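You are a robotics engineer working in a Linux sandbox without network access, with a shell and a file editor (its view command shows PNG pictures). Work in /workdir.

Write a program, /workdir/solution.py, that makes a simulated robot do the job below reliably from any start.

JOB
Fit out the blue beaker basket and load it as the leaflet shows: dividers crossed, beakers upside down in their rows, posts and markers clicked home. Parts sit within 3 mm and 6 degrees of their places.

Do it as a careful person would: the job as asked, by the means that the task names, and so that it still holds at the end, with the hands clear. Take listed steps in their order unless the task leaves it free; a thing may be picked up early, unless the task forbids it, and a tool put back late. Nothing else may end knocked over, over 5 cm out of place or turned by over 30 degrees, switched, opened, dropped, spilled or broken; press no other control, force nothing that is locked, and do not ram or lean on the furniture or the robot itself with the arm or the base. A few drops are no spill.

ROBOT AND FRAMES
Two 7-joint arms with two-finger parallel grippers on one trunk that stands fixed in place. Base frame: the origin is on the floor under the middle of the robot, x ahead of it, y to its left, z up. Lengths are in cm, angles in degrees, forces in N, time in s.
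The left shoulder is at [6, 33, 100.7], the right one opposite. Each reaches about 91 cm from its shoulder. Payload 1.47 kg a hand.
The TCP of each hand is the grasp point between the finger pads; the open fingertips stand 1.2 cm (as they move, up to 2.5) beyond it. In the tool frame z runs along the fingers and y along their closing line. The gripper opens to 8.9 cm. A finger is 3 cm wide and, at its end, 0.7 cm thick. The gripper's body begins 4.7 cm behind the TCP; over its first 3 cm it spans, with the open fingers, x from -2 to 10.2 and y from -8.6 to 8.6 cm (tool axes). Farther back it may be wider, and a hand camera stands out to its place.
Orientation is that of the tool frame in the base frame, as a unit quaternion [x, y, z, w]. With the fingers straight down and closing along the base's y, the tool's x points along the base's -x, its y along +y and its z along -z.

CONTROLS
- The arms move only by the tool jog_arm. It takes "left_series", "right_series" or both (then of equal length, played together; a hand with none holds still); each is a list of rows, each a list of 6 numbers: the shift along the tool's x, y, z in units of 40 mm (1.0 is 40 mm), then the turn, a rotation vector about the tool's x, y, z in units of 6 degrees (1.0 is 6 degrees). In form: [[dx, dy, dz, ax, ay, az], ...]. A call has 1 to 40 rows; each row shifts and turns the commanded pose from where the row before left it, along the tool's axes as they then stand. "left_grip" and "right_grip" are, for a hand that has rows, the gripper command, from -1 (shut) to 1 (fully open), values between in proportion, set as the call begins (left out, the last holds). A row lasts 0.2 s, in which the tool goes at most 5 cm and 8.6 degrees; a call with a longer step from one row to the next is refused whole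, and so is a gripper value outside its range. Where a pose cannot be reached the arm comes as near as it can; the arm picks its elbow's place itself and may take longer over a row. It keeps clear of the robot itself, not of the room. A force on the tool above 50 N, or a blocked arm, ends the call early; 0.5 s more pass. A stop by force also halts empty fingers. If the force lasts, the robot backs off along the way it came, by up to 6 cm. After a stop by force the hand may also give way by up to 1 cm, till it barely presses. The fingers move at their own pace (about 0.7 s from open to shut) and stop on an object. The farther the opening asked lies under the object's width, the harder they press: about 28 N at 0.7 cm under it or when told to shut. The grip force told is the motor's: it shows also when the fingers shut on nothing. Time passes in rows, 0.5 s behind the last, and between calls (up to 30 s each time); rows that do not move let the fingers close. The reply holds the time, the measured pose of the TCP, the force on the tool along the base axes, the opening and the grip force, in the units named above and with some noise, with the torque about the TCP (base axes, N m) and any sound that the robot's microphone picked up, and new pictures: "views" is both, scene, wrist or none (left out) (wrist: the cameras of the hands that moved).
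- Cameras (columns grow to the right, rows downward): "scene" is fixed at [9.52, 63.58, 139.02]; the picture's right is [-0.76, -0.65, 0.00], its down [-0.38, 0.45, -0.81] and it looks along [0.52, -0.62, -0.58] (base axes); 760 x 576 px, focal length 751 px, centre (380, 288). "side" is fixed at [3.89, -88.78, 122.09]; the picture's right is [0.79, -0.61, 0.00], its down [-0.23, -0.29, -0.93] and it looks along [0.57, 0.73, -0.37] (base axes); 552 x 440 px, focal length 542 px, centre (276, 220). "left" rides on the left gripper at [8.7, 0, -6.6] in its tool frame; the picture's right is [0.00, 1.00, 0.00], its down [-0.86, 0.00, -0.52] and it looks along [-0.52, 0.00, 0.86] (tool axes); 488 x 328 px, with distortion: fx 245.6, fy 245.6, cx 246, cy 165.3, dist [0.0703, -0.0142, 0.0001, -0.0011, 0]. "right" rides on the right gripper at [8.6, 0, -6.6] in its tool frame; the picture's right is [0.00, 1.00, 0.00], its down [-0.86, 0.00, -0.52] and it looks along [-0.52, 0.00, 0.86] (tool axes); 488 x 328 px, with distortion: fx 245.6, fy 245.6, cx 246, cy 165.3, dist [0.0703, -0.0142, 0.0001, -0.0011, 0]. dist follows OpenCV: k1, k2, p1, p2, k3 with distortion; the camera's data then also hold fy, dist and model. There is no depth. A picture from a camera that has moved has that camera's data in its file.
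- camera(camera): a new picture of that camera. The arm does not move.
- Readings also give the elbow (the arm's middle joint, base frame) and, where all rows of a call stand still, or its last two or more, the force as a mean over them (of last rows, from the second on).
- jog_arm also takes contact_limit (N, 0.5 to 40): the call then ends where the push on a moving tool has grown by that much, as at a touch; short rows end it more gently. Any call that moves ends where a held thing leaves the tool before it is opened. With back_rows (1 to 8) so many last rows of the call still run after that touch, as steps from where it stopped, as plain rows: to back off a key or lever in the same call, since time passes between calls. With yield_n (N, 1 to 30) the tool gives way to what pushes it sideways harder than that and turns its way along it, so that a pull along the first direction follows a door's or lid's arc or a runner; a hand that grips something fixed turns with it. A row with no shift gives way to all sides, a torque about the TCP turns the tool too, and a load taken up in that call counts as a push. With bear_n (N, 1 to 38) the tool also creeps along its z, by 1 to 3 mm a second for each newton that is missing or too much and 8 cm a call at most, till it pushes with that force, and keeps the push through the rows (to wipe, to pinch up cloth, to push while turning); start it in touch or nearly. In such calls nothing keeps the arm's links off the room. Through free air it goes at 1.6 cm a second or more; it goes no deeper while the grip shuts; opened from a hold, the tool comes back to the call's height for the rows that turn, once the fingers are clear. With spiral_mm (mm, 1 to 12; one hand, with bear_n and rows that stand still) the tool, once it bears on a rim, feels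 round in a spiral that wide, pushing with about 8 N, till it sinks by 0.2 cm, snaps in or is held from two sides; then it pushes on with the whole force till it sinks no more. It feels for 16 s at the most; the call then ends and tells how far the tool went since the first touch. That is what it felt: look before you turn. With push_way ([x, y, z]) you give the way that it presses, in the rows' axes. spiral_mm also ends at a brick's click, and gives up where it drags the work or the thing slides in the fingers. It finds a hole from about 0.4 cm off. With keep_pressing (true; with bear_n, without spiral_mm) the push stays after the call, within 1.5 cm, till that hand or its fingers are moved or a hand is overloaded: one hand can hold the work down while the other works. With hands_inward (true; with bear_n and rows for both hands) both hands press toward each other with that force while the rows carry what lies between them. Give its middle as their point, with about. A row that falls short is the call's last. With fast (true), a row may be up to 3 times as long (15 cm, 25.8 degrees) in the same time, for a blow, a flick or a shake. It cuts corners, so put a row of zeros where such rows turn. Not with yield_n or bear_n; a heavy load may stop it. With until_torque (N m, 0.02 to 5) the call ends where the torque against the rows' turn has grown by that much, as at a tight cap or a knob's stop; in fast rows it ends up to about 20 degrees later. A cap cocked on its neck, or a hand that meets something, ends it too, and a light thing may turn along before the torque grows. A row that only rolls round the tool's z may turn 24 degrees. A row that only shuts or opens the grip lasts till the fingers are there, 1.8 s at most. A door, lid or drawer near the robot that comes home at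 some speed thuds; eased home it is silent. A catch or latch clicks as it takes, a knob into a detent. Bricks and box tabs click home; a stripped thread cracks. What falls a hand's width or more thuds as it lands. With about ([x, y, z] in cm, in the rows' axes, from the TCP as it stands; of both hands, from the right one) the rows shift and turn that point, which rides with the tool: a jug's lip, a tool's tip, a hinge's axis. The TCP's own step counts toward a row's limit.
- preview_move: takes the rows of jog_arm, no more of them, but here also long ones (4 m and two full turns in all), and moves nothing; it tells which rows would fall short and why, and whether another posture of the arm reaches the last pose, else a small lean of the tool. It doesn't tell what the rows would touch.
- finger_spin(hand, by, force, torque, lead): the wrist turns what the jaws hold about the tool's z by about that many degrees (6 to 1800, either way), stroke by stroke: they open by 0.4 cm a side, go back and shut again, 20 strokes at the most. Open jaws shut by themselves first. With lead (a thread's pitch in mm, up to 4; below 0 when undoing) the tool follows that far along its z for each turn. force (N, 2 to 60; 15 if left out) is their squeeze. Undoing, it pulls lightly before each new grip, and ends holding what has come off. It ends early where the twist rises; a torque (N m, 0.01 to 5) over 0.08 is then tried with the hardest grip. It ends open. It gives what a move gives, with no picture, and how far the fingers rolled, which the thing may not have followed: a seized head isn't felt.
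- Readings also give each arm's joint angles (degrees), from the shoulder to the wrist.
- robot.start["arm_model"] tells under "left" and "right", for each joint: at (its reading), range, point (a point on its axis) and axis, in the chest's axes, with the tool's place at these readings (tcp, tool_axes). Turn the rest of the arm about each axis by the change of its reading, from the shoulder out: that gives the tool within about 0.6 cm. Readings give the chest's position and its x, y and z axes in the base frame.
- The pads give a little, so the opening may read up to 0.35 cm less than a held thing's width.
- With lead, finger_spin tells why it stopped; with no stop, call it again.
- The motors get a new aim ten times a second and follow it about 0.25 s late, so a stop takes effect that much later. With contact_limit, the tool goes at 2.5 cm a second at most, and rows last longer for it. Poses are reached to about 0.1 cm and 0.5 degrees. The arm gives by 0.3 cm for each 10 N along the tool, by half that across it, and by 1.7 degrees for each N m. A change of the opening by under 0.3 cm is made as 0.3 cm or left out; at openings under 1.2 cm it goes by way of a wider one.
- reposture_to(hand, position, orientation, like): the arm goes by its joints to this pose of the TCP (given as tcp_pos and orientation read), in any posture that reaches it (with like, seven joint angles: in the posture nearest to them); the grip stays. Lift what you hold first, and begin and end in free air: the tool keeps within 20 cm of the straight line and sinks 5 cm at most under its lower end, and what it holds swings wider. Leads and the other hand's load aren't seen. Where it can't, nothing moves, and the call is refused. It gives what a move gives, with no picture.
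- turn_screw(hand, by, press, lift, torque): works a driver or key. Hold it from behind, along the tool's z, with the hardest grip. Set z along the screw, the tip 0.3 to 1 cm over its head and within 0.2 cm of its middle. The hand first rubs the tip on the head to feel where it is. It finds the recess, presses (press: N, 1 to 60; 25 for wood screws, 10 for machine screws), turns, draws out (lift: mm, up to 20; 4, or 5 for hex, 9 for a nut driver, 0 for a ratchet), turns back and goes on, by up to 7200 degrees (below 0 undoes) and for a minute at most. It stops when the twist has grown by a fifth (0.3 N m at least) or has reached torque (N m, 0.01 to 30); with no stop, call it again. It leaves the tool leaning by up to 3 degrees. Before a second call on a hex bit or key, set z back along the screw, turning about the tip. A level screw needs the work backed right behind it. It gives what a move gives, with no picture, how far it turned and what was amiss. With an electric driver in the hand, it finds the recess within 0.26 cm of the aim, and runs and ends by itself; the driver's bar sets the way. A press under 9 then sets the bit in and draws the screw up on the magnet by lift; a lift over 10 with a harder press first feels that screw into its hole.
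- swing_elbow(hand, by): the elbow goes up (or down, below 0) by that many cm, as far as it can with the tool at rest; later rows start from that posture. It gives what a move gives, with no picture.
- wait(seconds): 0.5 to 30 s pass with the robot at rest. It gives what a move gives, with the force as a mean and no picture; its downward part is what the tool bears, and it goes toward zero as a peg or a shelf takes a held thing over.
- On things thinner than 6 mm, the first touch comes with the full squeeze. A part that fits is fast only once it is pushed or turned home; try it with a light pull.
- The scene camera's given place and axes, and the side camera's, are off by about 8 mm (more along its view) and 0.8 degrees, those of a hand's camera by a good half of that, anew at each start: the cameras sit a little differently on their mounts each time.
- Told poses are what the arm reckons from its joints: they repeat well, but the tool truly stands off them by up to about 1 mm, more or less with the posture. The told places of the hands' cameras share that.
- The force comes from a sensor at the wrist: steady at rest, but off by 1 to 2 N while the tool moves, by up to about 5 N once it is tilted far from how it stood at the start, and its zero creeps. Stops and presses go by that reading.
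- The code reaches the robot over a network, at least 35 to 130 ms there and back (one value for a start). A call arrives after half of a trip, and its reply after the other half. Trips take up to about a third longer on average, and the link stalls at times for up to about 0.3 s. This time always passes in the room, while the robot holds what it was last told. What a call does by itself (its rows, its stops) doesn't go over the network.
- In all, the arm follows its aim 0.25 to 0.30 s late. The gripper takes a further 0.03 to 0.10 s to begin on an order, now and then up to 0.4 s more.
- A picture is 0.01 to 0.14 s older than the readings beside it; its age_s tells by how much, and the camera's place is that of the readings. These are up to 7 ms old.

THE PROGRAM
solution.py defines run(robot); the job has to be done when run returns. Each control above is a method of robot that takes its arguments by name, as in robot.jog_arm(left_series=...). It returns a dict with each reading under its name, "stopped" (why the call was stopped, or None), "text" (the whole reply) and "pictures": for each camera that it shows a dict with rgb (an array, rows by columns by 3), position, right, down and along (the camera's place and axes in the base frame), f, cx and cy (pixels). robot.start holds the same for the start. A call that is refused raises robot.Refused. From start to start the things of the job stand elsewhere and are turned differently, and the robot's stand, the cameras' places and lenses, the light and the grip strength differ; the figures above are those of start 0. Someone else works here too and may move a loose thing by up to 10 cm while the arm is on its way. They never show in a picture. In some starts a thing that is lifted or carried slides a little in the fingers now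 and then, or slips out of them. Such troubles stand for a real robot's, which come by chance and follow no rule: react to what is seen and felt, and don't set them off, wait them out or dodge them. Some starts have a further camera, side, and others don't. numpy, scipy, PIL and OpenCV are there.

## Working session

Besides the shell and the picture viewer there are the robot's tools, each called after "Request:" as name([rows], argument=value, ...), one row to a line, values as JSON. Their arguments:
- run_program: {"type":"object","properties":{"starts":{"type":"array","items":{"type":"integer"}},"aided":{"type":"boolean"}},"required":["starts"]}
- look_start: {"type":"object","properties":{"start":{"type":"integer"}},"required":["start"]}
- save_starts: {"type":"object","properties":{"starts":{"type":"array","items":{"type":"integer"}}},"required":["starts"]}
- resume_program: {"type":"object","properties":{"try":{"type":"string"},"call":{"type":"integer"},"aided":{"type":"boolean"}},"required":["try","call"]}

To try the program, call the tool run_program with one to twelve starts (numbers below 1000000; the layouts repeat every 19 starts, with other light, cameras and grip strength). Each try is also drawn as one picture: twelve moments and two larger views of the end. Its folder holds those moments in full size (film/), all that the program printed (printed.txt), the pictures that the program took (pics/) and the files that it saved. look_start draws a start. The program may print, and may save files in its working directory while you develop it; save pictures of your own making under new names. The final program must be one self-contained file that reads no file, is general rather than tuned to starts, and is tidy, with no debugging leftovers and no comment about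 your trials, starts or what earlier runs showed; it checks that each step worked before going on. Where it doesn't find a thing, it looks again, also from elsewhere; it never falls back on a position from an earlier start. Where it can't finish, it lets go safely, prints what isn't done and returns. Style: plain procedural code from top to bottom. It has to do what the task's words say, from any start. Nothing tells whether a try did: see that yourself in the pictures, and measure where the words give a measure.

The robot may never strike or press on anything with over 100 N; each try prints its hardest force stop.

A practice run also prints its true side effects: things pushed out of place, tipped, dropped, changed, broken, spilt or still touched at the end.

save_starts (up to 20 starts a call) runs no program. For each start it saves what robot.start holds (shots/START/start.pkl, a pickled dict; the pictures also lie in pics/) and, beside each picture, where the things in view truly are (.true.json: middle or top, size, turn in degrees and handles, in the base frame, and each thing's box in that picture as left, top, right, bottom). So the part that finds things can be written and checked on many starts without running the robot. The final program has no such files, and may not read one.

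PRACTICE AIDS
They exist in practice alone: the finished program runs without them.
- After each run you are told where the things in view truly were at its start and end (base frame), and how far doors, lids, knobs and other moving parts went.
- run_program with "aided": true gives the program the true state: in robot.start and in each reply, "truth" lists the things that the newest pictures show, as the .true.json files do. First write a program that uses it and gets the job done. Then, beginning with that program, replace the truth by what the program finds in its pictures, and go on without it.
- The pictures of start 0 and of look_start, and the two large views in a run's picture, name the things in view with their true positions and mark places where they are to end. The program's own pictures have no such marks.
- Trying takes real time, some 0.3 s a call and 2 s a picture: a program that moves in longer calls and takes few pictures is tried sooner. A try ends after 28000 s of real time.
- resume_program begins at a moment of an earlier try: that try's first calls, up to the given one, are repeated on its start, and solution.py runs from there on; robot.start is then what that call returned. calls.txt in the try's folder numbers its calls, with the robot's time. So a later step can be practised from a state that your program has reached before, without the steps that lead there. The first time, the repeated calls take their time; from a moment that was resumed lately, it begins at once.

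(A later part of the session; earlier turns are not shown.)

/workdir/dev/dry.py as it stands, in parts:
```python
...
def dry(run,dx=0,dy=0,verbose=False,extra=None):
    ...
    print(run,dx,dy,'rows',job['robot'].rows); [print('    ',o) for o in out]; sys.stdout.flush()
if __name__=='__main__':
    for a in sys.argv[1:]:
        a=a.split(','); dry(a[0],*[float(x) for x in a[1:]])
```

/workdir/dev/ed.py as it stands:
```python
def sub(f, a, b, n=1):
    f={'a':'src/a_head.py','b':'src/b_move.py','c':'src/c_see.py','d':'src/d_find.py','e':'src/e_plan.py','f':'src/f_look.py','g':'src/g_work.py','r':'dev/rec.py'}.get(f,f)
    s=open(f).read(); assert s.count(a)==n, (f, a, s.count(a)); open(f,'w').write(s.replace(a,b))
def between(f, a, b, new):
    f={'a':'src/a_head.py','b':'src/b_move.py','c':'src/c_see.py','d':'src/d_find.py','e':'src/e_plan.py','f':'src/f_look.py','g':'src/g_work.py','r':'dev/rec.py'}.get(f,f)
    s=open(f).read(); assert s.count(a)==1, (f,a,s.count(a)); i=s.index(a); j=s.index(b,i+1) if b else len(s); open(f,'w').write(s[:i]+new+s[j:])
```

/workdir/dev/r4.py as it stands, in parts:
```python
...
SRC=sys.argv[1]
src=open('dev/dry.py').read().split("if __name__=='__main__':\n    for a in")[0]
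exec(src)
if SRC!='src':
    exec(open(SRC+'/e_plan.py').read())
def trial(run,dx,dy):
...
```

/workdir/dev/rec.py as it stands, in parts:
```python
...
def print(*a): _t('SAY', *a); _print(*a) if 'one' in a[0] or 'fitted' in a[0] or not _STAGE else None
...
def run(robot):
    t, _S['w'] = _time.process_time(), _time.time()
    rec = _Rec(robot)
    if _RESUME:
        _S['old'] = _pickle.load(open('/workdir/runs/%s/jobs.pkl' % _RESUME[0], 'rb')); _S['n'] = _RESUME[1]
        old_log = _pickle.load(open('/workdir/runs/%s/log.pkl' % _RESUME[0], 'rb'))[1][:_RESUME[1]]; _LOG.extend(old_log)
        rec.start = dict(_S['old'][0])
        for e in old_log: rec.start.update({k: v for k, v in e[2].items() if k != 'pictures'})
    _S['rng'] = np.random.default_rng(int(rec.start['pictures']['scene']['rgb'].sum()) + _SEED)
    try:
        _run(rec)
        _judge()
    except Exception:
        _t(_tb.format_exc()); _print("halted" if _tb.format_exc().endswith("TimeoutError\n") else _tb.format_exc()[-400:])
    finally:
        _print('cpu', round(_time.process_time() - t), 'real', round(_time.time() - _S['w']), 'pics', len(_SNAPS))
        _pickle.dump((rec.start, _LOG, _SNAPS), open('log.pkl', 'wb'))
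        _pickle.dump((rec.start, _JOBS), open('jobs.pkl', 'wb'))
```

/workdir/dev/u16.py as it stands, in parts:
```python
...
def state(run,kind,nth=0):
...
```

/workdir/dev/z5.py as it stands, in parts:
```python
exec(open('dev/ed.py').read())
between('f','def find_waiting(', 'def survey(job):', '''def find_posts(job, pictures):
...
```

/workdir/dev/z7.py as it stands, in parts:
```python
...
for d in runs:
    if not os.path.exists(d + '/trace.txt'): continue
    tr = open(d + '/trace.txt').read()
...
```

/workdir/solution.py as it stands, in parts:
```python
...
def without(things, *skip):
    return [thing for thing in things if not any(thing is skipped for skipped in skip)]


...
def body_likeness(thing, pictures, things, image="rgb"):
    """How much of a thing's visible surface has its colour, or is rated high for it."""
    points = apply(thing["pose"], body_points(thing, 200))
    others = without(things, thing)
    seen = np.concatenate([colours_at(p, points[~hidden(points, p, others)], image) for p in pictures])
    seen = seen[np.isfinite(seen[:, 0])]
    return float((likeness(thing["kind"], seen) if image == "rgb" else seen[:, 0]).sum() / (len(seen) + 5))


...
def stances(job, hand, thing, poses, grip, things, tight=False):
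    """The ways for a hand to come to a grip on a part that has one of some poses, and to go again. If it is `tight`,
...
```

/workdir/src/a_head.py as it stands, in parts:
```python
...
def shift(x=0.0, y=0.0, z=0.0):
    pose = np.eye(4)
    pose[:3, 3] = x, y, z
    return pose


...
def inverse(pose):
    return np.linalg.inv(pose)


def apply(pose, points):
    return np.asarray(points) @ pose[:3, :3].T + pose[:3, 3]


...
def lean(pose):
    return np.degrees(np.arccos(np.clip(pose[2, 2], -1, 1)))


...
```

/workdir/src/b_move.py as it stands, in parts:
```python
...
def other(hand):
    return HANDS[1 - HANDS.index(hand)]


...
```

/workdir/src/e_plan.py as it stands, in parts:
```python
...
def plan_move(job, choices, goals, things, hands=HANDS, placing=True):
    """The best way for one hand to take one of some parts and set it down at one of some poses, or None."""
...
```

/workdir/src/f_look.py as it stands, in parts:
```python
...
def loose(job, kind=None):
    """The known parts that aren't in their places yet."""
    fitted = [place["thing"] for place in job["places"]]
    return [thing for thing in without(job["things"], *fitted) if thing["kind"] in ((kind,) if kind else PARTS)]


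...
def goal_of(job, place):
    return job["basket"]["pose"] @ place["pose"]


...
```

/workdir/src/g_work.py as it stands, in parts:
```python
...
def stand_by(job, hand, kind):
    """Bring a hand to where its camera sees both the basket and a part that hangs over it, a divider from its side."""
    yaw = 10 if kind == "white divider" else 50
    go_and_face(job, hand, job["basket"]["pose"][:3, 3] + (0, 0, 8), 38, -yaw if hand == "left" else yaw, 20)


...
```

```bash
cd /workdir && cat > dev/r5.py <<'EOF'
import sys
SRC=sys.argv[1]
exec(open('dev/dry.py').read().split("if __name__=='__main__':\n    for a in")[0])
if SRC!='src':
    exec(open(SRC+'/e_plan.py').read())
def look_before_placing(job,hand,both):
    if both: stand_by(job,other(hand),job['held'][hand]['kind'])
runs={}
for d in sorted(glob.glob('runs/0[12]*/jobs.pkl')):
    r=d.split('/')[1]; n=int(r.split('start')[1])
    if 'WORK white divider 1' in open(d.replace('jobs.pkl','trace.txt')).read(): runs[n%19]=r
for k in sorted(runs):
    try: dry(runs[k],verbose=True)
    except Exception as e: print(runs[k],'ERR',repr(e))
EOF
(timeout 560 python dev/r5.py src > /tmp/new.txt 2>&1 &) ; timeout 560 python dev/r5.py old/src_pre5 > /tmp/old.txt 2>&1; sleep 10; grep -c "^0" /tmp/old.txt /tmp/new.txt; diff <(sed 's/| rows [0-9]* [0-9]*s//; s/rows [0-9]*//' /tmp/old.txt) <(sed 's/| rows [0-9]* [0-9]*s//; s/rows [0-9]*//' /tmp/new.txt) | cut -c1-150 | head -70
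```

```text
/tmp/old.txt:16
/tmp/new.txt:14
15c15
<      post | post r tilt 25->25 yaw -10->-70 cost 4.6(1.2)   
---
>      post | post r tilt 30->30 yaw 10->-50 cost 3.5(0.3)   
35c35
<      post | post r tilt 30->30 yaw 10->-50 cost 3.4(0.3)   
---
>      post | post r tilt 30->30 yaw 10->-50 cost 3.0(0.3)   
95c95
<      post | post l tilt 30->30 yaw -70->-90 cost 2.8(0.0)   
---
>      post | post l tilt 24->25 yaw -50->-90 cost 2.8(0.3)   
155,156c155,156
<      post | post l tilt 30->30 yaw -10->-60 cost 4.3(1.2)   
<      post | post l tilt 9->10 yaw -80->-60 cost 0.6(0.0)   
---
>      post | post l tilt 30->30 yaw -10->-50 cost 3.0(0.3)   
>      post | post l tilt 9->10 yaw -80->-60 cost 0.7(0.0)   
175c175
<      post | post l tilt 30->30 yaw -70->-90 cost 2.7(0.0)   
---
>      post | post l tilt 24->24 yaw -50->-90 cost 2.7(0.3)   
216c216
<      post | post l tilt 30->30 yaw -10->-70 cost 4.2(1.2)   
---
>      post | post l tilt 30->30 yaw -10->-50 cost 3.5(0.3)   
236c236
<      post | post r tilt 45->45 yaw 0->-50 cost 6.2(1.0)   
---
>      post | post r tilt 35->35 yaw 10->-40 cost 3.9(0.3)   
256c256
<      post | post r tilt 24->25 yaw 0->-60 cost 4.2(1.2)   
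---
>      post | post r tilt 30->30 yaw 10->-50 cost 3.4(0.3)   
282,321d281
< 029_start128 0 0 
<      white divider | white divider r tilt 0->0 yaw -80->-90 cost 1.2(0.0)   
<      white divider | white divider r tilt 0->0 yaw -80->-90 cost 1.5(0.0)   
<      yellow divider | yellow divider r tilt 0->0 yaw -79->0 cost 0.6(0.0)   
<      yellow divider | yellow divider r tilt 0->0 yaw -79->0 cost 0.7(0.0)   
<      red beaker | red beaker l tilt 10->9 yaw -40->-60 cost 0.5(0.0)   
<      red beaker | red beaker l tilt 0->0 yaw -30->-60 cost 0.3(0.0)   
<      red beaker | red beaker l tilt 0->0 yaw -20->-50 cost 0.3(0.0)   
<      white beaker | white beaker l tilt 0->0 yaw -50->-70 cost 0.8(0.0)   
<      white beaker | white beaker l tilt 0->0 yaw -30->-70 cost 0.8(0.0)   
<      white beaker | white beaker l tilt 0->0 yaw -40->-70 cost 0.8(0.0)   
<      steel beaker | steel beaker l tilt 0->0 yaw -60->-90 cost 1.7(0.9)   
<      steel beaker | steel beaker l tilt 0->0 yaw -50->-80 cost 1.7(0.9)   
<      steel beaker | steel beaker l tilt 0->0 yaw -50->-80 cost 1.7(0.9)   
<      post | post r tilt 25->24 yaw 0->-70 cost 3.9(1.2)   
<      post | post l tilt 0->0 yaw -60->-70 cost 0.4(0.0)   
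<      post | post l tilt 0->0 yaw -60->-110 cost 0.5(0.0)   
<      post | post l tilt 0->0 yaw -50->-90 cost 0.3(0.0)   
<      orange marker | orange marker r tilt 10->9 yaw 0->0 cost 1.9(0.5)   
<      green marker | green marker r tilt 10->9 yaw 20->0 cost 1.8(0.5)   
< 029_start129 0 0 
<      white divider | white divider r tilt 0->0 yaw -105->-90 cost 1.1(0.0)   
<      white divider | white divider r tilt 0->0 yaw -105->-90 cost 1.1(0.0)   
<      yellow divider | yellow divider r tilt 0->0 yaw -105->0 cost 0.7(0.0)   
<      yellow divider | yellow divider r tilt 0->0 yaw -105->0 cost 0.8(0.0)   
<      red beaker | red beaker l tilt 0->0 yaw -30->-70 cost 0.4(0.0)   
<      red beaker | red beaker l tilt 0->0 yaw -20->-60 cost 0.4(0.0)   
<      red beaker | red beaker l tilt 5->4 yaw -40->-50 cost 0.2(0.0)   
<      white beaker | white beaker l tilt 0->0 yaw -40->-70 cost 0.7(0.0)   
<      white beaker | white beaker l tilt 0->0 yaw -20->-60 cost 0.8(0.0)   
<      white beaker | white beaker l tilt 10->9 yaw -20->-50 cost 1.2(0.0)   
<      steel beaker | steel beaker l tilt 0->0 yaw -40->-80 cost 1.7(0.9)   
<      steel beaker | steel beaker l tilt 0->0 yaw -30->-70 cost 1.7(0.9)   
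<      steel beaker | steel beaker l tilt 10->9 yaw -20->-50 cost 1.7(0.9)   
<      post | post l tilt 30->30 yaw -70->-90 cost 2.7(0.0)   
```

```bash
cd /workdir && pkill -f r5.py; python - <<'EOF'
exec(open('dev/ed.py').read())
sub('e','''        others = without(things, thing)
        job["stances"][key] = stances(job, hand, thing, [thing["pose"]], grip, others, "fallen" in thing, False)''','''        others, tight = without(things, thing), "fallen" in thing
        job["stances"][key] = stances(job, hand, thing, [thing["pose"]], grip, others, tight, loaded=False)''')
EOF
cat src/*.py > solution.py && python -c "import ast;ast.parse(open('solution.py').read())" && awk 'length>120' solution.py | wc -l; grep -n "truth\|open(\|pickle" solution.py; cp solution.py old/solution_final5.py; cp -r src old/src_final5; diff old/solution_final4.py solution.py
```

```text
0
1159c1159,1160
< # How high above its place a part is held for a last look, and how far off the hand stops before it takes one.
---
> # How high above its place a part is held for a last look, how far off the hand stops before it takes one, and how
> # far it draws back after letting go.
1161c1162
< APPROACH = 6.5
---
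> APPROACH, RETREAT = 6.5, 4.5
1257,1260c1258,1262
< def stances(job, hand, thing, poses, grip, things, tight=False):
<     """The ways for a hand to come to a grip on a part that has one of some poses, and to go again. If it is `tight`,
<     the fingertips may touch what it lies on, but mustn't catch on anything as they shut, and had better get past its
<     widest place. Gives the part's pose turned to suit each way, its cost, and the wrist's roll."""
---
> def stances(job, hand, thing, poses, grip, things, tight=False, loaded=True):
>     """The ways for a hand to come to a grip on a part that has one of some poses, and to go again. It comes `loaded`
>     with the part, or else open. If it is `tight`, the fingertips may touch what the part lies on, but mustn't catch on
>     anything as they shut, and had better get past its widest place. Gives the part's pose turned to suit each way,
>     its cost, and the wrist's roll."""
1271,1272c1273,1275
<     checks = [(points[::9], first, 0, things), (points, APPROACH, 3, things)]
<     checks += [(points, back, 0, things) for back in (first, 1.5, 3.5, APPROACH)]
---
>     coming = hand_skin(grip["width"]) if loaded else points
>     checks = [(points[::9], first, 0, things), (coming, APPROACH, 3, things), (coming, APPROACH, 0, things)]
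>     checks += [(points, back, 0, things) for back in (first, 1.5, 3.0, RETREAT)]
1294,1295c1297,1298
<         others = without(things, thing)
<         job["stances"][key] = stances(job, hand, thing, [thing["pose"]], grip, others, "fallen" in thing)
---
>         others, tight = without(things, thing), "fallen" in thing
>         job["stances"][key] = stances(job, hand, thing, [thing["pose"]], grip, others, tight, loaded=False)
1767c1770
<     glide(job, hand, [backed(job["aim"][hand], 4.5)], 1.2)
---
>     glide(job, hand, [backed(job["aim"][hand], RETREAT)], 1.2)
```

Request:
run_program(starts=[220,239,258,277,211,212,213,214,215,216,217,218])

```text
start 220: the program ran to its end; ended at 1148 s after 661 calls; force stops 0; side effects: none; picture: runs/049_start220/film.png
truly, at the start (base frame, cm): beaker basket middle [66.8, 0.0, 76.2], turned -90.0 degrees; yellow divider middle [63.4, -37.9, 77.3], turned -98.0 degrees; white divider middle [59.4, -37.4, 77.3], turned -98.0 degrees; yellow divider middle [55.5, -36.8, 77.3], turned -98.0 degrees; white divider middle [51.5, -36.2, 77.3], turned -98.0 degrees; red beaker middle [73.1, 28.5, 79.2], turned 90.0 degrees; red beaker middle [64.0, 37.0, 79.2], turned 90.0 degrees; red beaker middle [82.3, 20.0, 79.2], turned 90.0 degrees; white beaker middle [63.9, 20.0, 78.7], turned 90.0 degrees; white beaker middle [82.4, 37.0, 78.7], turned 90.0 degrees; white beaker middle [73.2, 37.0, 78.7], turned 90.0 degrees; steel beaker middle [82.3, 28.5, 78.2], turned 90.0 degrees; steel beaker middle [73.1, 20.0, 78.2], turned 90.0 degrees; steel beaker middle [63.9, 28.5, 78.2], turned 90.0 degrees; stacking post middle [52.7, 39.5, 79.1], turned 90.0 degrees; stacking post middle [52.7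, 35.3, 79.1], turned 90.0 degrees
truly, at the end (base frame, cm): beaker basket middle [67.0, 0.3, 76.2], turned -90.0 degrees; yellow divider middle [67.3, -3.7, 77.2], turned 0.0 degrees; white divider middle [63.3, 0.3, 77.2], turned -90.0 degrees; yellow divider middle [67.3, 4.3, 77.2], turned 0.0 degrees; white divider middle [71.3, 0.3, 77.2], turned -90.0 degrees; red beaker middle [75.4, -7.7, 79.3], turned 60.0 degrees; red beaker middle [75.4, 0.4, 79.3], turned 60.0 degrees; red beaker middle [75.4, 8.4, 79.3], turned 80.0 degrees; white beaker middle [67.2, -7.7, 78.8], turned 70.0 degrees; white beaker middle [67.3, 8.4, 78.8], turned 68.0 degrees; white beaker middle [67.3, 0.3, 78.8], turned 59.0 degrees; steel beaker middle [59.3, 8.5, 78.3], turned 69.0 degrees; steel beaker middle [59.2, -7.5, 78.3], turned 70.0 degrees; steel beaker middle [59.3, 0.5, 78.3], turned 54.0 degrees; stacking post middle [54.2, 13.5, 80.5], turned 60.0 degrees; stacking post middle [54.1, -12.8, 80.5], turned 40.0 degrees
white divider: lost
The basket is fitted out and loaded.

start 239: the program ran to its end; ended at 1023 s after 599 calls; force stops 0; side effects: none; picture: runs/049_start239/film.png
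truly, at the start (base frame, cm): beaker basket middle [66.8, 0.0, 76.2], turned -90.0 degrees; yellow divider middle [63.4, -37.9, 77.3], turned -98.0 degrees; white divider middle [59.4, -37.4, 77.3], turned -98.0 degrees; yellow divider middle [55.5, -36.8, 77.3], turned -98.0 degrees; white divider middle [51.5, -36.2, 77.3], turned -98.0 degrees; red beaker middle [73.1, 28.5, 79.2], turned 90.0 degrees; red beaker middle [64.0, 37.0, 79.2], turned 90.0 degrees; red beaker middle [82.3, 20.0, 79.2], turned 90.0 degrees; white beaker middle [63.9, 20.0, 78.7], turned 90.0 degrees; white beaker middle [82.4, 37.0, 78.7], turned 90.0 degrees; white beaker middle [73.2, 37.0, 78.7], turned 90.0 degrees; steel beaker middle [82.3, 28.5, 78.2], turned 90.0 degrees; steel beaker middle [73.1, 20.0, 78.2], turned 90.0 degrees; steel beaker middle [63.9, 28.5, 78.2], turned 90.0 degrees; stacking post middle [52.7, 39.5, 79.1], turned 90.0 degrees; stacking post middle [52.7, 35.3, 79.1], turned 90.0 degrees
truly, at the end (base frame, cm): beaker basket middle [67.0, 0.1, 76.2], turned -90.0 degrees; yellow divider middle [67.3, -3.9, 77.2], turned 0.0 degrees; white divider middle [71.3, 0.1, 77.2], turned -90.0 degrees; yellow divider middle [67.3, 4.1, 77.2], turned 0.0 degrees; white divider middle [63.3, 0.1, 77.2], turned -90.0 degrees; red beaker middle [75.4, -7.8, 79.3], turned 60.0 degrees; red beaker middle [75.4, 0.2, 79.3], turned 60.0 degrees; red beaker middle [75.3, 8.2, 79.3], turned 80.0 degrees; white beaker middle [67.4, -7.9, 78.8], turned 70.0 degrees; white beaker middle [67.2, 8.1, 78.8], turned 70.0 degrees; white beaker middle [67.4, -0.1, 78.8], turned 60.0 degrees; steel beaker middle [59.1, 8.2, 78.3], turned 70.0 degrees; steel beaker middle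 [59.4, -7.9, 78.3], turned 60.0 degrees; steel beaker middle [59.2, 0.1, 78.3], turned 60.0 degrees; stacking post middle [80.4, 13.3, 80.5], turned 108.0 degrees; stacking post middle [54.1, 13.2, 80.5], turned 61.0 degrees
orange marker: not found
The basket is fitted out and loaded.

start 258: the program ran to its end; ended at 2540 s after 1308 calls; force stops 0; side effects: none; picture: runs/049_start258/film.png
truly, at the start (base frame, cm): beaker basket middle [66.8, 0.0, 76.2], turned -90.0 degrees; yellow divider middle [63.4, -37.9, 77.3], turned -98.0 degrees; white divider middle [59.4, -37.3, 77.3], turned -98.0 degrees; yellow divider middle [55.5, -36.7, 77.3], turned -98.0 degrees; white divider middle [51.5, -36.2, 77.3], turned -98.0 degrees; red beaker middle [73.1, 28.5, 79.2], turned 90.0 degrees; red beaker middle [64.0, 37.1, 79.2], turned 90.0 degrees; red beaker middle [82.3, 20.0, 79.2], turned 90.0 degrees; white beaker middle [63.9, 20.1, 78.7], turned 90.0 degrees; white beaker middle [82.4, 37.0, 78.7], turned 90.0 degrees; white beaker middle [73.2, 37.0, 78.7], turned 90.0 degrees; steel beaker middle [82.3, 28.5, 78.2], turned 90.0 degrees; steel beaker middle [73.1, 20.0, 78.2], turned 90.0 degrees; steel beaker middle [63.9, 28.6, 78.2], turned 90.0 degrees; stacking post middle [52.7, 39.5, 79.1], turned 90.0 degrees; stacking post middle [52.7, 35.3, 79.1], turned 90.0 degrees
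truly, at the end (base frame, cm): beaker basket middle [66.6, -0.6, 76.2], turned -89.0 degrees; yellow divider middle [67.0, -4.6, 77.2], turned 1.0 degrees; white divider middle [70.9, -0.6, 77.2], turned -89.0 degrees; yellow divider middle [66.9, 3.3, 77.2], turned 1.0 degrees; white divider middle [62.9, -0.7, 77.2], turned -89.0 degrees; red beaker middle [75.0, -0.5, 79.3], turned 71.0 degrees; red beaker middle [74.7, 7.6, 79.3], turned 61.0 degrees; red beaker middle [75.2, -8.4, 79.3], turned 66.0 degrees; white beaker middle [67.0, -8.7, 78.8], turned 71.0 degrees; white beaker middle [66.6, 7.4, 78.8], turned 71.0 degrees; white beaker middle [66.8, -0.7, 78.8], turned 61.0 degrees; steel beaker middle [58.7, 7.2, 78.3], turned 71.0 degrees; steel beaker middle [58.9, -8.8, 78.3], turned 61.0 degrees; steel beaker middle [58.7, -0.7, 78.3], turned 61.0 degrees; stacking post middle [79.8, 12.7, 80.5], turned -134.0 degrees; stacking post middle [53.5, 12.3, 80.5], turned 97.0 degrees
post: laid down
post: laid down
post: laid down
post: laid down
post: laid down
post: laid down
post: laid down
post: laid down
post: laid down
post: laid down
Not done: post

start 277: the program ran to its end; ended at 2458 s after 1239 calls; force stops 0; side effects: none; picture: runs/049_start277/film.png
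truly, at the start (base frame, cm): beaker basket middle [66.8, 0.0, 76.2], turned -90.0 degrees; yellow divider middle [63.4, -37.9, 77.3], turned -98.0 degrees; white divider middle [59.4, -37.4, 77.3], turned -98.0 degrees; yellow divider middle [55.5, -36.8, 77.3], turned -98.0 degrees; white divider middle [51.5, -36.2, 77.3], turned -98.0 degrees; red beaker middle [73.1, 28.5, 79.2], turned 90.0 degrees; red beaker middle [64.0, 37.0, 79.2], turned 90.0 degrees; red beaker middle [82.3, 20.0, 79.2], turned 90.0 degrees; white beaker middle [63.9, 20.0, 78.7], turned 90.0 degrees; white beaker middle [82.4, 37.0, 78.7], turned 90.0 degrees; white beaker middle [73.2, 37.0, 78.7], turned 90.0 degrees; steel beaker middle [82.3, 28.5, 78.2], turned 90.0 degrees; steel beaker middle [73.1, 20.0, 78.2], turned 90.0 degrees; steel beaker middle [63.9, 28.5, 78.2], turned 90.0 degrees; stacking post middle [52.7, 39.5, 79.1], turned 90.0 degrees; stacking post middle [52.7, 35.3, 79.1], turned 90.0 degrees
truly, at the end (base frame, cm): beaker basket middle [66.6, -0.5, 76.2], turned -90.0 degrees; yellow divider middle [67.0, -4.5, 77.2], turned 0.0 degrees; white divider middle [71.0, -0.5, 77.2], turned -90.0 degrees; yellow divider middle [66.9, 3.5, 77.2], turned 0.0 degrees; white divider middle [63.0, -0.5, 77.2], turned -90.0 degrees; red beaker middle [75.1, -0.4, 79.3], turned 70.0 degrees; red beaker middle [75.0, 7.6, 79.3], turned 59.0 degrees; red beaker middle [75.0, -8.5, 79.3], turned 70.0 degrees; white beaker middle [67.0, -8.5, 78.8], turned 69.0 degrees; white beaker middle [66.9, 7.5, 78.8], turned 70.0 degrees; white beaker middle [66.9, -0.4, 78.8], turned 60.0 degrees; steel beaker middle [58.8, 7.6, 78.3], turned 69.0 degrees; steel beaker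 middle [58.9, -8.6, 78.3], turned 60.0 degrees; steel beaker middle [58.9, -0.6, 78.3], turned 60.0 degrees; stacking post middle [80.1, 12.7, 80.5], turned -157.0 degrees; stacking post middle [64.2, 28.5, 75.4], turned 60.0 degrees
post: laid down
post: laid down
post: laid down
post: laid down
post: laid down
post: laid down
post: laid down
post: laid down
post: laid down
post: laid down
Not done: post

start 211: the program ran to its end; ended at 910 s after 585 calls; force stops 0; side effects: none; picture: runs/049_start211/film.png
truly, at the start (base frame, cm): beaker basket middle [56.8, 5.0, 76.2], turned -90.0 degrees; yellow divider middle [56.2, -31.9, 77.3], turned -90.0 degrees; white divider middle [52.2, -31.9, 77.3], turned -90.0 degrees; yellow divider middle [48.2, -31.9, 77.3], turned -90.0 degrees; white divider middle [44.2, -31.9, 77.3], turned -90.0 degrees; red beaker middle [62.6, 34.5, 79.2], turned 90.0 degrees; red beaker middle [53.4, 43.0, 79.2], turned 90.0 degrees; red beaker middle [71.8, 26.0, 79.2], turned 90.0 degrees; white beaker middle [53.4, 26.0, 78.7], turned 90.0 degrees; white beaker middle [71.8, 43.0, 78.7], turned 90.0 degrees; white beaker middle [62.6, 43.0, 78.7], turned 90.0 degrees; steel beaker middle [71.8, 34.5, 78.2], turned 90.0 degrees; steel beaker middle [62.6, 26.0, 78.2], turned 90.0 degrees; steel beaker middle [53.4, 34.5, 78.2], turned 90.0 degrees; stacking post middle [44.0, 45.0, 79.1], turned 91.0 degrees; stacking post middle [44.1, 40.8, 79.1], turned 91.0 degrees
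truly, at the end (base frame, cm): beaker basket middle [56.9, 5.1, 76.2], turned -90.0 degrees; yellow divider middle [57.3, 1.2, 77.2], turned 0.0 degrees; white divider middle [61.3, 5.1, 77.2], turned -90.0 degrees; yellow divider middle [57.2, 9.1, 77.2], turned 0.0 degrees; white divider middle [53.3, 5.1, 77.2], turned -90.0 degrees; red beaker middle [65.2, 5.3, 79.3], turned 61.0 degrees; red beaker middle [65.2, 13.2, 79.3], turned 60.0 degrees; red beaker middle [65.4, -2.9, 79.3], turned 61.0 degrees; white beaker middle [57.2, -2.8, 78.8], turned 61.0 degrees; white beaker middle [57.0, 13.2, 78.8], turned 66.0 degrees; white beaker middle [57.3, 5.2, 78.8], turned 47.0 degrees; steel beaker middle [49.0, 13.1, 78.3], turned 60.0 degrees; steel beaker middle [49.2, -2.9, 78.3], turned 61.0 degrees; steel beaker middle [49.1, 5.0, 78.3], turned 50.0 degrees; stacking post middle [70.4, -8.0, 80.5], turned 62.0 degrees; stacking post middle [44.0, 18.2, 80.5], turned 62.0 degrees
white beaker: lost
The basket is fitted out and loaded.

start 212: the program ran to its end; ended at 778 s after 517 calls; force stops 0; side effects: none; picture: runs/049_start212/film.png
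truly, at the start (base frame, cm): beaker basket middle [51.8, 5.0, 76.2], turned -90.0 degrees; yellow divider middle [47.3, -25.1, 77.3], turned -81.0 degrees; white divider middle [43.4, -25.7, 77.3], turned -81.0 degrees; yellow divider middle [39.4, -26.3, 77.3], turned -81.0 degrees; white divider middle [35.5, -26.9, 77.3], turned -81.0 degrees; red beaker middle [57.6, 34.5, 79.2], turned 90.0 degrees; red beaker middle [48.4, 43.0, 79.2], turned 90.0 degrees; red beaker middle [66.8, 26.0, 79.2], turned 90.0 degrees; white beaker middle [48.4, 26.0, 78.7], turned 90.0 degrees; white beaker middle [66.8, 43.0, 78.7], turned 90.0 degrees; white beaker middle [57.6, 43.0, 78.7], turned 90.0 degrees; steel beaker middle [66.8, 34.5, 78.2], turned 90.0 degrees; steel beaker middle [57.6, 26.0, 78.2], turned 90.0 degrees; steel beaker middle [48.4, 34.5, 78.2], turned 90.0 degrees; stacking post middle [39.0, 44.6, 79.1], turned 87.0 degrees; stacking post middle [38.8, 40.4, 79.1], turned 87.0 degrees
truly, at the end (base frame, cm): beaker basket middle [51.7, 5.0, 76.2], turned -90.0 degrees; yellow divider middle [52.0, 1.0, 77.2], turned 0.0 degrees; white divider middle [56.0, 5.0, 77.2], turned -90.0 degrees; yellow divider middle [52.1, 9.0, 77.2], turned 0.0 degrees; white divider middle [48.1, 5.0, 77.2], turned -90.0 degrees; red beaker middle [60.2, -2.9, 79.3], turned 50.0 degrees; red beaker middle [60.1, 5.1, 79.3], turned 49.0 degrees; red beaker middle [60.1, 13.1, 79.3], turned 81.0 degrees; white beaker middle [52.1, -3.0, 78.8], turned 66.0 degrees; white beaker middle [51.9, 13.1, 78.8], turned 61.0 degrees; white beaker middle [52.0, 5.0, 78.8], turned 48.0 degrees; steel beaker middle [43.9, 13.1, 78.3], turned 60.0 degrees; steel beaker middle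 [44.1, -3.1, 78.3], turned 45.0 degrees; steel beaker middle [43.9, 5.0, 78.3], turned 54.0 degrees; stacking post middle [65.3, -8.1, 80.5], turned 68.0 degrees; stacking post middle [38.8, 18.0, 80.5], turned 48.0 degrees
The basket is fitted out and loaded.

start 213: the program ran to its end; ended at 1183 s after 759 calls; force stops 0; side effects: none; picture: runs/049_start213/film.png
truly, at the start (base frame, cm): beaker basket middle [51.8, 5.0, 76.2], turned -90.0 degrees; yellow divider middle [47.1, -26.9, 77.3], turned -89.0 degrees; white divider middle [43.1, -26.9, 77.3], turned -89.0 degrees; yellow divider middle [39.1, -27.0, 77.3], turned -89.0 degrees; white divider middle [35.1, -27.0, 77.3], turned -89.0 degrees; red beaker middle [57.1, 34.2, 79.2], turned 92.0 degrees; red beaker middle [47.6, 42.3, 79.2], turned 92.0 degrees; red beaker middle [66.6, 26.1, 79.2], turned 92.0 degrees; white beaker middle [48.3, 25.3, 78.7], turned 92.0 degrees; white beaker middle [65.9, 43.1, 78.7], turned 92.0 degrees; white beaker middle [56.7, 42.7, 78.7], turned 92.0 degrees; steel beaker middle [66.3, 34.6, 78.2], turned 92.0 degrees; steel beaker middle [57.5, 25.7, 78.2], turned 92.0 degrees; steel beaker middle [47.9, 33.8, 78.2], turned 92.0 degrees; stacking post middle [37.7, 44.5, 79.1], turned 90.0 degrees; stacking post middle [37.7, 40.3, 79.1], turned 90.0 degrees
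truly, at the end (base frame, cm): beaker basket middle [51.8, 4.9, 76.2], turned -90.0 degrees; yellow divider middle [52.1, 0.9, 77.2], turned 0.0 degrees; white divider middle [56.1, 4.8, 77.2], turned -90.0 degrees; yellow divider middle [52.2, 8.9, 77.2], turned 0.0 degrees; white divider middle [48.1, 4.8, 77.2], turned -90.0 degrees; red beaker middle [60.2, -3.3, 79.3], turned 47.0 degrees; red beaker middle [60.2, 4.9, 79.3], turned 52.0 degrees; red beaker middle [60.1, 13.0, 79.3], turned 83.0 degrees; white beaker middle [52.0, -3.1, 78.8], turned 64.0 degrees; white beaker middle [52.2, 12.9, 78.8], turned 62.0 degrees; white beaker middle [52.2, 4.9, 78.8], turned 52.0 degrees; steel beaker middle [44.0, 12.8, 78.3], turned 61.0 degrees; steel beaker middle [44.1, -3.2, 78.3], turned 52.0 degrees; steel beaker middle [44.1, 4.9, 78.3], turned 57.0 degrees; stacking post middle [65.2, -8.3, 80.5], turned 71.0 degrees; stacking post middle [39.0, 18.0, 80.5], turned 50.0 degrees
white beaker: lost
The basket is fitted out and loaded.

start 214: the program ran to its end; ended at 832 s after 541 calls; force stops 0; side effects: none; picture: runs/049_start214/film.png
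truly, at the start (base frame, cm): beaker basket middle [55.3, -9.6, 76.2], turned -89.0 degrees; yellow divider middle [53.7, -44.1, 77.3], turned -75.0 degrees; white divider middle [49.8, -45.1, 77.3], turned -75.0 degrees; yellow divider middle [46.0, -46.1, 77.3], turned -75.0 degrees; white divider middle [42.1, -47.1, 77.3], turned -75.0 degrees; red beaker middle [62.7, 19.4, 79.2], turned 90.0 degrees; red beaker middle [53.5, 27.8, 79.2], turned 90.0 degrees; red beaker middle [72.0, 10.9, 79.2], turned 90.0 degrees; white beaker middle [53.6, 10.8, 78.7], turned 90.0 degrees; white beaker middle [71.9, 27.9, 78.7], turned 90.0 degrees; white beaker middle [62.7, 27.9, 78.7], turned 90.0 degrees; steel beaker middle [71.9, 19.4, 78.2], turned 90.0 degrees; steel beaker middle [62.8, 10.9, 78.2], turned 90.0 degrees; steel beaker middle [53.5, 19.3, 78.2], turned 90.0 degrees; stacking post middle [43.4, 29.5, 79.1], turned 88.0 degrees; stacking post middle [43.3, 25.3, 79.1], turned 88.0 degrees
truly, at the end (base frame, cm): beaker basket middle [55.0, -9.6, 76.2], turned -89.0 degrees; yellow divider middle [55.4, -13.5, 77.2], turned 1.0 degrees; white divider middle [59.3, -9.5, 77.2], turned -89.0 degrees; yellow divider middle [55.2, -5.6, 77.2], turned 1.0 degrees; white divider middle [51.3, -9.7, 77.2], turned -89.0 degrees; red beaker middle [63.6, -17.4, 79.3], turned 62.0 degrees; red beaker middle [63.1, -1.3, 79.3], turned 62.0 degrees; red beaker middle [63.4, -9.4, 79.3], turned 72.0 degrees; white beaker middle [55.6, -17.6, 78.8], turned 62.0 degrees; white beaker middle [55.2, -1.5, 78.8], turned 62.0 degrees; white beaker middle [55.4, -9.5, 78.8], turned 52.0 degrees; steel beaker middle [47.1, -1.7, 78.3], turned 62.0 degrees; steel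 beaker middle [47.4, -17.8, 78.3], turned 61.0 degrees; steel beaker middle [47.3, -9.7, 78.3], turned 62.0 degrees; stacking post middle [41.9, 3.2, 80.5], turned 50.0 degrees; stacking post middle [42.5, -23.0, 80.5], turned 40.0 degrees
The basket is fitted out and loaded.

start 215: the program ran to its end; ended at 1067 s after 668 calls; force stops 0; side effects: none; picture: runs/049_start215/film.png
truly, at the start (base frame, cm): beaker basket middle [53.0, 0.9, 76.2], turned -90.0 degrees; yellow divider middle [50.2, -36.7, 77.3], turned -86.0 degrees; white divider middle [46.2, -37.0, 77.3], turned -86.0 degrees; yellow divider middle [42.2, -37.3, 77.3], turned -86.0 degrees; white divider middle [38.2, -37.6, 77.3], turned -86.0 degrees; red beaker middle [57.6, 29.5, 79.2], turned 90.0 degrees; red beaker middle [48.4, 38.0, 79.2], turned 90.0 degrees; red beaker middle [66.8, 21.0, 79.2], turned 90.0 degrees; white beaker middle [48.4, 21.0, 78.7], turned 90.0 degrees; white beaker middle [66.8, 38.0, 78.7], turned 90.0 degrees; white beaker middle [57.6, 38.0, 78.7], turned 90.0 degrees; steel beaker middle [66.8, 29.5, 78.2], turned 90.0 degrees; steel beaker middle [57.6, 21.0, 78.2], turned 90.0 degrees; steel beaker middle [48.4, 29.5, 78.2], turned 90.0 degrees; stacking post middle [38.3, 40.6, 79.1], turned 85.0 degrees; stacking post middle [38.0, 36.4, 79.1], turned 85.0 degrees
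truly, at the end (base frame, cm): beaker basket middle [53.8, 0.1, 76.2], turned -91.0 degrees; yellow divider middle [54.1, -3.9, 77.2], turned -1.0 degrees; white divider middle [58.2, 0.0, 77.2], turned -91.0 degrees; yellow divider middle [54.3, 4.1, 77.2], turned -1.0 degrees; white divider middle [50.2, 0.1, 77.2], turned -91.0 degrees; red beaker middle [62.3, 0.0, 79.3], turned 59.0 degrees; red beaker middle [62.3, 8.1, 79.3], turned 59.0 degrees; red beaker middle [62.1, -7.9, 79.3], turned 70.0 degrees; white beaker middle [54.1, -7.9, 78.8], turned 70.0 degrees; white beaker middle [54.3, 8.1, 78.8], turned 60.0 degrees; white beaker middle [54.1, 0.1, 78.8], turned 49.0 degrees; steel beaker middle [46.3, 8.3, 78.3], turned 69.0 degrees; steel beaker middle [46.0, -7.8, 78.3], turned 59.0 degrees; steel beaker middle [46.2, 0.2, 78.3], turned 60.0 degrees; stacking post middle [41.2, 13.5, 80.5], turned 45.0 degrees; stacking post middle [40.8, -12.8, 80.5], turned 25.0 degrees
yellow divider: not seated
The basket is fitted out and loaded.

start 216: the program ran to its end; ended at 935 s after 616 calls; force stops 0; side effects: none; picture: runs/049_start216/film.png
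truly, at the start (base frame, cm): beaker basket middle [61.8, 5.0, 76.2], turned -90.0 degrees; yellow divider middle [59.0, -31.0, 77.3], turned -89.0 degrees; white divider middle [55.0, -31.1, 77.3], turned -89.0 degrees; yellow divider middle [51.0, -31.2, 77.3], turned -89.0 degrees; white divider middle [47.0, -31.3, 77.3], turned -89.0 degrees; red beaker middle [68.4, 34.9, 79.2], turned 90.0 degrees; red beaker middle [59.1, 43.3, 79.2], turned 90.0 degrees; red beaker middle [77.6, 26.4, 79.2], turned 90.0 degrees; white beaker middle [59.2, 26.3, 78.7], turned 90.0 degrees; white beaker middle [77.5, 43.4, 78.7], turned 90.0 degrees; white beaker middle [68.3, 43.4, 78.7], turned 90.0 degrees; steel beaker middle [77.6, 34.9, 78.2], turned 90.0 degrees; steel beaker middle [68.4, 26.4, 78.2], turned 90.0 degrees; steel beaker middle [59.2, 34.8, 78.2], turned 90.0 degrees; stacking post middle [48.9, 43.6, 79.1], turned 89.0 degrees; stacking post middle [48.8, 39.4, 79.1], turned 89.0 degrees
truly, at the end (base frame, cm): beaker basket middle [61.8, 5.2, 76.2], turned -91.0 degrees; yellow divider middle [62.1, 1.3, 77.2], turned -1.0 degrees; white divider middle [58.2, 5.3, 77.2], turned -91.0 degrees; yellow divider middle [62.3, 9.2, 77.2], turned -1.0 degrees; white divider middle [66.2, 5.2, 77.2], turned -91.0 degrees; red beaker middle [70.2, 5.1, 79.3], turned 60.0 degrees; red beaker middle [70.4, 13.2, 79.3], turned 59.0 degrees; red beaker middle [70.2, -2.9, 79.3], turned 70.0 degrees; white beaker middle [61.9, -2.7, 78.8], turned 59.0 degrees; white beaker middle [62.2, 13.2, 78.8], turned 57.0 degrees; white beaker middle [62.1, 5.2, 78.8], turned 50.0 degrees; steel beaker middle [54.3, 13.3, 78.3], turned 81.0 degrees; steel beaker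 middle [54.0, -2.6, 78.3], turned 58.0 degrees; steel beaker middle [54.1, 5.4, 78.3], turned 58.0 degrees; stacking post middle [49.2, 18.6, 80.5], turned 57.0 degrees; stacking post middle [48.8, -7.7, 80.5], turned 38.0 degrees
white beaker: lost
The basket is fitted out and loaded.

start 217: the program ran to its end; ended at 903 s after 583 calls; force stops 0; side effects: none; picture: runs/049_start217/film.png
truly, at the start (base frame, cm): beaker basket middle [51.8, 5.0, 76.2], turned -90.0 degrees; yellow divider middle [49.0, -23.8, 77.3], turned -88.0 degrees; white divider middle [45.0, -23.9, 77.3], turned -88.0 degrees; yellow divider middle [41.0, -24.0, 77.3], turned -88.0 degrees; white divider middle [37.0, -24.1, 77.3], turned -88.0 degrees; red beaker middle [57.8, 34.4, 79.2], turned 90.0 degrees; red beaker middle [48.6, 42.9, 79.2], turned 90.0 degrees; red beaker middle [67.0, 25.9, 79.2], turned 90.0 degrees; white beaker middle [48.6, 25.9, 78.7], turned 90.0 degrees; white beaker middle [67.0, 42.9, 78.7], turned 90.0 degrees; white beaker middle [57.8, 42.9, 78.7], turned 90.0 degrees; steel beaker middle [67.0, 34.4, 78.2], turned 90.0 degrees; steel beaker middle [57.8, 25.9, 78.2], turned 90.0 degrees; steel beaker middle [48.6, 34.4, 78.2], turned 90.0 degrees; stacking post middle [37.7, 44.9, 79.1], turned 88.0 degrees; stacking post middle [37.5, 40.7, 79.1], turned 88.0 degrees
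truly, at the end (base frame, cm): beaker basket middle [51.6, 4.6, 76.2], turned -90.0 degrees; yellow divider middle [51.9, 0.6, 77.2], turned 0.0 degrees; white divider middle [55.9, 4.6, 77.2], turned -90.0 degrees; yellow divider middle [51.9, 8.6, 77.2], turned 0.0 degrees; white divider middle [47.9, 4.6, 77.2], turned -90.0 degrees; red beaker middle [59.9, -3.5, 79.3], turned 50.0 degrees; red beaker middle [59.8, 4.8, 79.3], turned 51.0 degrees; red beaker middle [59.9, 12.8, 79.3], turned 80.0 degrees; white beaker middle [51.9, -3.3, 78.8], turned 70.0 degrees; white beaker middle [51.7, 12.6, 78.8], turned 60.0 degrees; white beaker middle [51.8, 4.6, 78.8], turned 49.0 degrees; steel beaker middle [43.6, 12.7, 78.3], turned 61.0 degrees; steel beaker middle [43.8, -3.4, 78.3], turned 51.0 degrees; steel beaker middle [43.9, 4.5, 78.3], turned 50.0 degrees; stacking post middle [65.1, -8.5, 80.5], turned 58.0 degrees; stacking post middle [38.7, 17.7, 80.5], turned 47.0 degrees
white beaker: lost
The basket is fitted out and loaded.

start 218: the program ran to its end; ended at 1039 s after 620 calls; force stops 0; side effects: none; picture: runs/049_start218/film.png
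truly, at the start (base frame, cm): beaker basket middle [51.8, 10.0, 76.2], turned -90.0 degrees; yellow divider middle [48.0, -23.9, 77.3], turned -105.0 degrees; white divider middle [44.1, -22.9, 77.3], turned -105.0 degrees; yellow divider middle [40.3, -21.9, 77.3], turned -105.0 degrees; white divider middle [36.4, -20.8, 77.3], turned -105.0 degrees; red beaker middle [57.6, 39.5, 79.2], turned 90.0 degrees; red beaker middle [48.4, 48.0, 79.2], turned 90.0 degrees; red beaker middle [66.8, 31.0, 79.2], turned 90.0 degrees; white beaker middle [48.4, 31.0, 78.7], turned 90.0 degrees; white beaker middle [66.8, 48.0, 78.7], turned 90.0 degrees; white beaker middle [57.6, 48.0, 78.7], turned 90.0 degrees; steel beaker middle [66.8, 39.5, 78.2], turned 90.0 degrees; steel beaker middle [57.6, 31.0, 78.2], turned 90.0 degrees; steel beaker middle [48.4, 39.5, 78.2], turned 90.0 degrees; stacking post middle [37.7, 49.5, 79.1], turned 90.0 degrees; stacking post middle [37.7, 45.3, 79.1], turned 90.0 degrees
truly, at the end (base frame, cm): beaker basket middle [51.7, 10.2, 76.2], turned -90.0 degrees; yellow divider middle [52.0, 6.2, 77.2], turned 0.0 degrees; white divider middle [56.0, 10.2, 77.2], turned -90.0 degrees; yellow divider middle [52.0, 14.3, 77.2], turned 0.0 degrees; white divider middle [48.0, 10.2, 77.2], turned -90.0 degrees; red beaker middle [60.2, 2.0, 79.3], turned 50.0 degrees; red beaker middle [60.2, 10.1, 79.3], turned 50.0 degrees; red beaker middle [60.3, 18.3, 79.3], turned 80.0 degrees; white beaker middle [52.1, 2.2, 78.8], turned 60.0 degrees; white beaker middle [52.2, 18.4, 78.8], turned 60.0 degrees; white beaker middle [52.1, 10.2, 78.8], turned 49.0 degrees; steel beaker middle [44.1, 18.5, 78.3], turned 59.0 degrees; steel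 beaker middle [44.1, 2.1, 78.3], turned 50.0 degrees; steel beaker middle [44.0, 10.3, 78.3], turned 50.0 degrees; stacking post middle [65.1, -2.9, 80.5], turned 71.0 degrees; stacking post middle [38.8, 23.4, 80.5], turned 51.0 degrees
green marker: laid down
The basket is fitted out and loaded.
```

```bash
cd /workdir; grep -n "def follow_basket" -A32 src/f_look.py; grep -n "def goal_of" -A4 src/*.py; grep -n "def loose" -A6 src/*.py; grep -n "def move_basket" -A14 src/*.py; cat > dev/r6.py <<'EOF'
exec(open('dev/u16.py').read().split("if __name__")[0])
def cmap(run,dxs,dys):
    job,pl=state(run,'post',0); b0=job['basket']['pose']
    leaf=[t for t in job['things'] if t['kind']=='leaflet'][0]
    g=goal_of(job,pl); print(run,'basket',b0[:2,3].round(1),'gap',-apply(inverse(leaf['pose']),g[:3,3])[1]*-1, 'reach',np.linalg.norm(g[:2,3]-job['shoulder']['right'][:2]).round(1),flush=True)
    movers=[job['basket']]+[p['thing'] for p in job['places'] if p['thing'] is not None]; P=[m['pose'] for m in movers]
    job['stances']={}
    for dx in dxs:
        row=[]
        for dy in dys:
            for m,p in zip(movers,P): m['pose']=shift(dx,dy)@p
            r=plan_move(job,loose(job,'post')[:2],[goal_of(job,pl)],job['things'])
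            row.append('%5.1f %s%2d(%.1f)'%(r['cost'],r['hand'][0],180-lean(r['end']@r['grip']['pose']),r['grip']['cost']) if r else '      NONE    ')
        print('  dx',dx,' | '.join(row),flush=True)
if sys.argv[1]=='a': cmap('029_start125',(0,-1,-2,-3),(-.8,-.4,0,.5))
else:
    for r in sys.argv[2:]: cmap(r,(0,),(-1.0,-.5,0,.5))
EOF
(timeout 200 python dev/r6.py a > /tmp/a.txt 2>&1 &); timeout 200 python dev/r6.py b $(cd runs; ls -d 029_start114 029_start12[1489] 029_start116 029_start132 2>/dev/null) ; cat /tmp/a.txt
```

```text
155:def follow_basket(job, pictures):
156-    """Bring the basket's pose up to date from some pictures. Tells whether they show it about where it was."""
157-    others = without(job["things"], job["basket"])
158-    basket = dict(job["basket"])
159-    match = fit(basket, pictures, others, (0.5, 0.5, 0, 0, 0, 1), (6, 4, 2, 2))
160-    rim = quality(new_thing("basket", basket["pose"], basket["shape"][GRID_BARS:]), pictures, others)
161-    if match + rim < 0.8 or rim < 0.4:
162-        return False
163-    set_basket(job, basket["pose"])
164-    return True
165-
166-
167-def find_basket_again(job, pictures):
168-    """Look for the basket within a hand's length of where it was. Tells whether it was found."""
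169-    if not follow_basket(job, pictures):
170-        pose = best_pose(BASKET_BLOCK, around(job["basket"]["pose"], 14, 1.0, range(-40, 41, 5)), pictures, [], 0.9)
171-        model = new_thing("basket", pose)
172-        poses = around(pose, 2.5, 0.25, range(-4, 5, 2))
173-        tries = [new_thing("basket", pose) for pose in peaks(poses, evidence(model, poses, pictures, [], 0.2), 0.9, 6)]
174-        marks = [fit(basket, pictures, [], (1, 1, 0, 0, 0, 2), (4, 3, 2, 2)) for basket in tries]
175-        if marks:
176-            set_basket(job, tries[np.argmax(marks)]["pose"])
177-    return follow_basket(job, pictures)
178-
179-
180-def check_known(job, pictures):
181-    """Measure anew the parts that a knock can move, and forget those that are no longer where they were.
182-    A divider's long edges don't tell whether it has slid along them, so that is tried too."""
183-    movable = loose(job) + [place["thing"] for place in job["places"] if place["thing"] and place["kind"] in BEAKERS]
184-    for thing in movable:
185-        others, tries = without(job["things"], thing), [dict(thing)]
186-        if len(showing(thing, pictures, others, 12)) > 1:
187-            if thing["kind"] in DIVIDERS:
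src/f_look.py:135:def goal_of(job, place):
src/f_look.py-136-    return job["basket"]["pose"] @ place["pose"]
src/f_look.py-137-
src/f_look.py-138-
src/f_look.py-139-def misplacement(job, thing, place):
src/f_look.py:112:def loose(job, kind=None):
src/f_look.py-113-    """The known parts that aren't in their places yet."""
src/f_look.py-114-    fitted = [place["thing"] for place in job["places"]]
src/f_look.py-115-    return [thing for thing in without(job["things"], *fitted) if thing["kind"] in ((kind,) if kind else PARTS)]
src/f_look.py-116-
src/f_look.py-117-
src/f_look.py-118-def missing(job, kind):
029_start124 basket [62.1  9.9] gap 2.5401299145444343 reach 75.6
  dx 0   7.3 l45(1.9) |   5.4 l30(1.2) |   3.6 l30(0.3) |   2.9 l30(0.0)
029_start128 basket [57.5 -0.1] gap 2.5107463468334075 reach 67.7
  dx 0   7.0 l45(1.9) |   5.4 r30(1.2) |   3.4 r30(0.3) |   2.9 r30(0.0)
029_start129 basket [52.2  5. ] gap 2.3837692967469923 reach 64.5
  dx 0   5.7 l40(1.0) |   3.7 l30(0.5) |   2.7 l30(0.0) |   2.2 l25(0.0)
029_start132 basket [41.1 -4.4] gap 3.1020487652267583 reach 50.6
  dx 0   3.9 l30(0.5) |   3.1 l30(0.0) |   2.7 l25(0.0) |   2.5 l25(0.0)
029_start125 basket [67.1  0.1] gap 2.7218247571055922 reach 77.0
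  dx 0       NONE     |   5.5 r40(1.3) |   3.9 r35(0.3) |   3.5 r35(0.0)
  dx -1   9.1 l54(1.9) |   6.8 l45(1.0) |   4.1 r35(0.3) |   3.2 r30(0.0)
  dx -2   8.4 l50(1.9) |   6.2 l45(1.0) |   5.0 r35(1.0) |   3.0 r25(0.3)
  dx -3   7.9 l50(1.9) |   5.9 l45(1.0) |   4.6 r35(1.0) |   2.8 r20(0.3)
```

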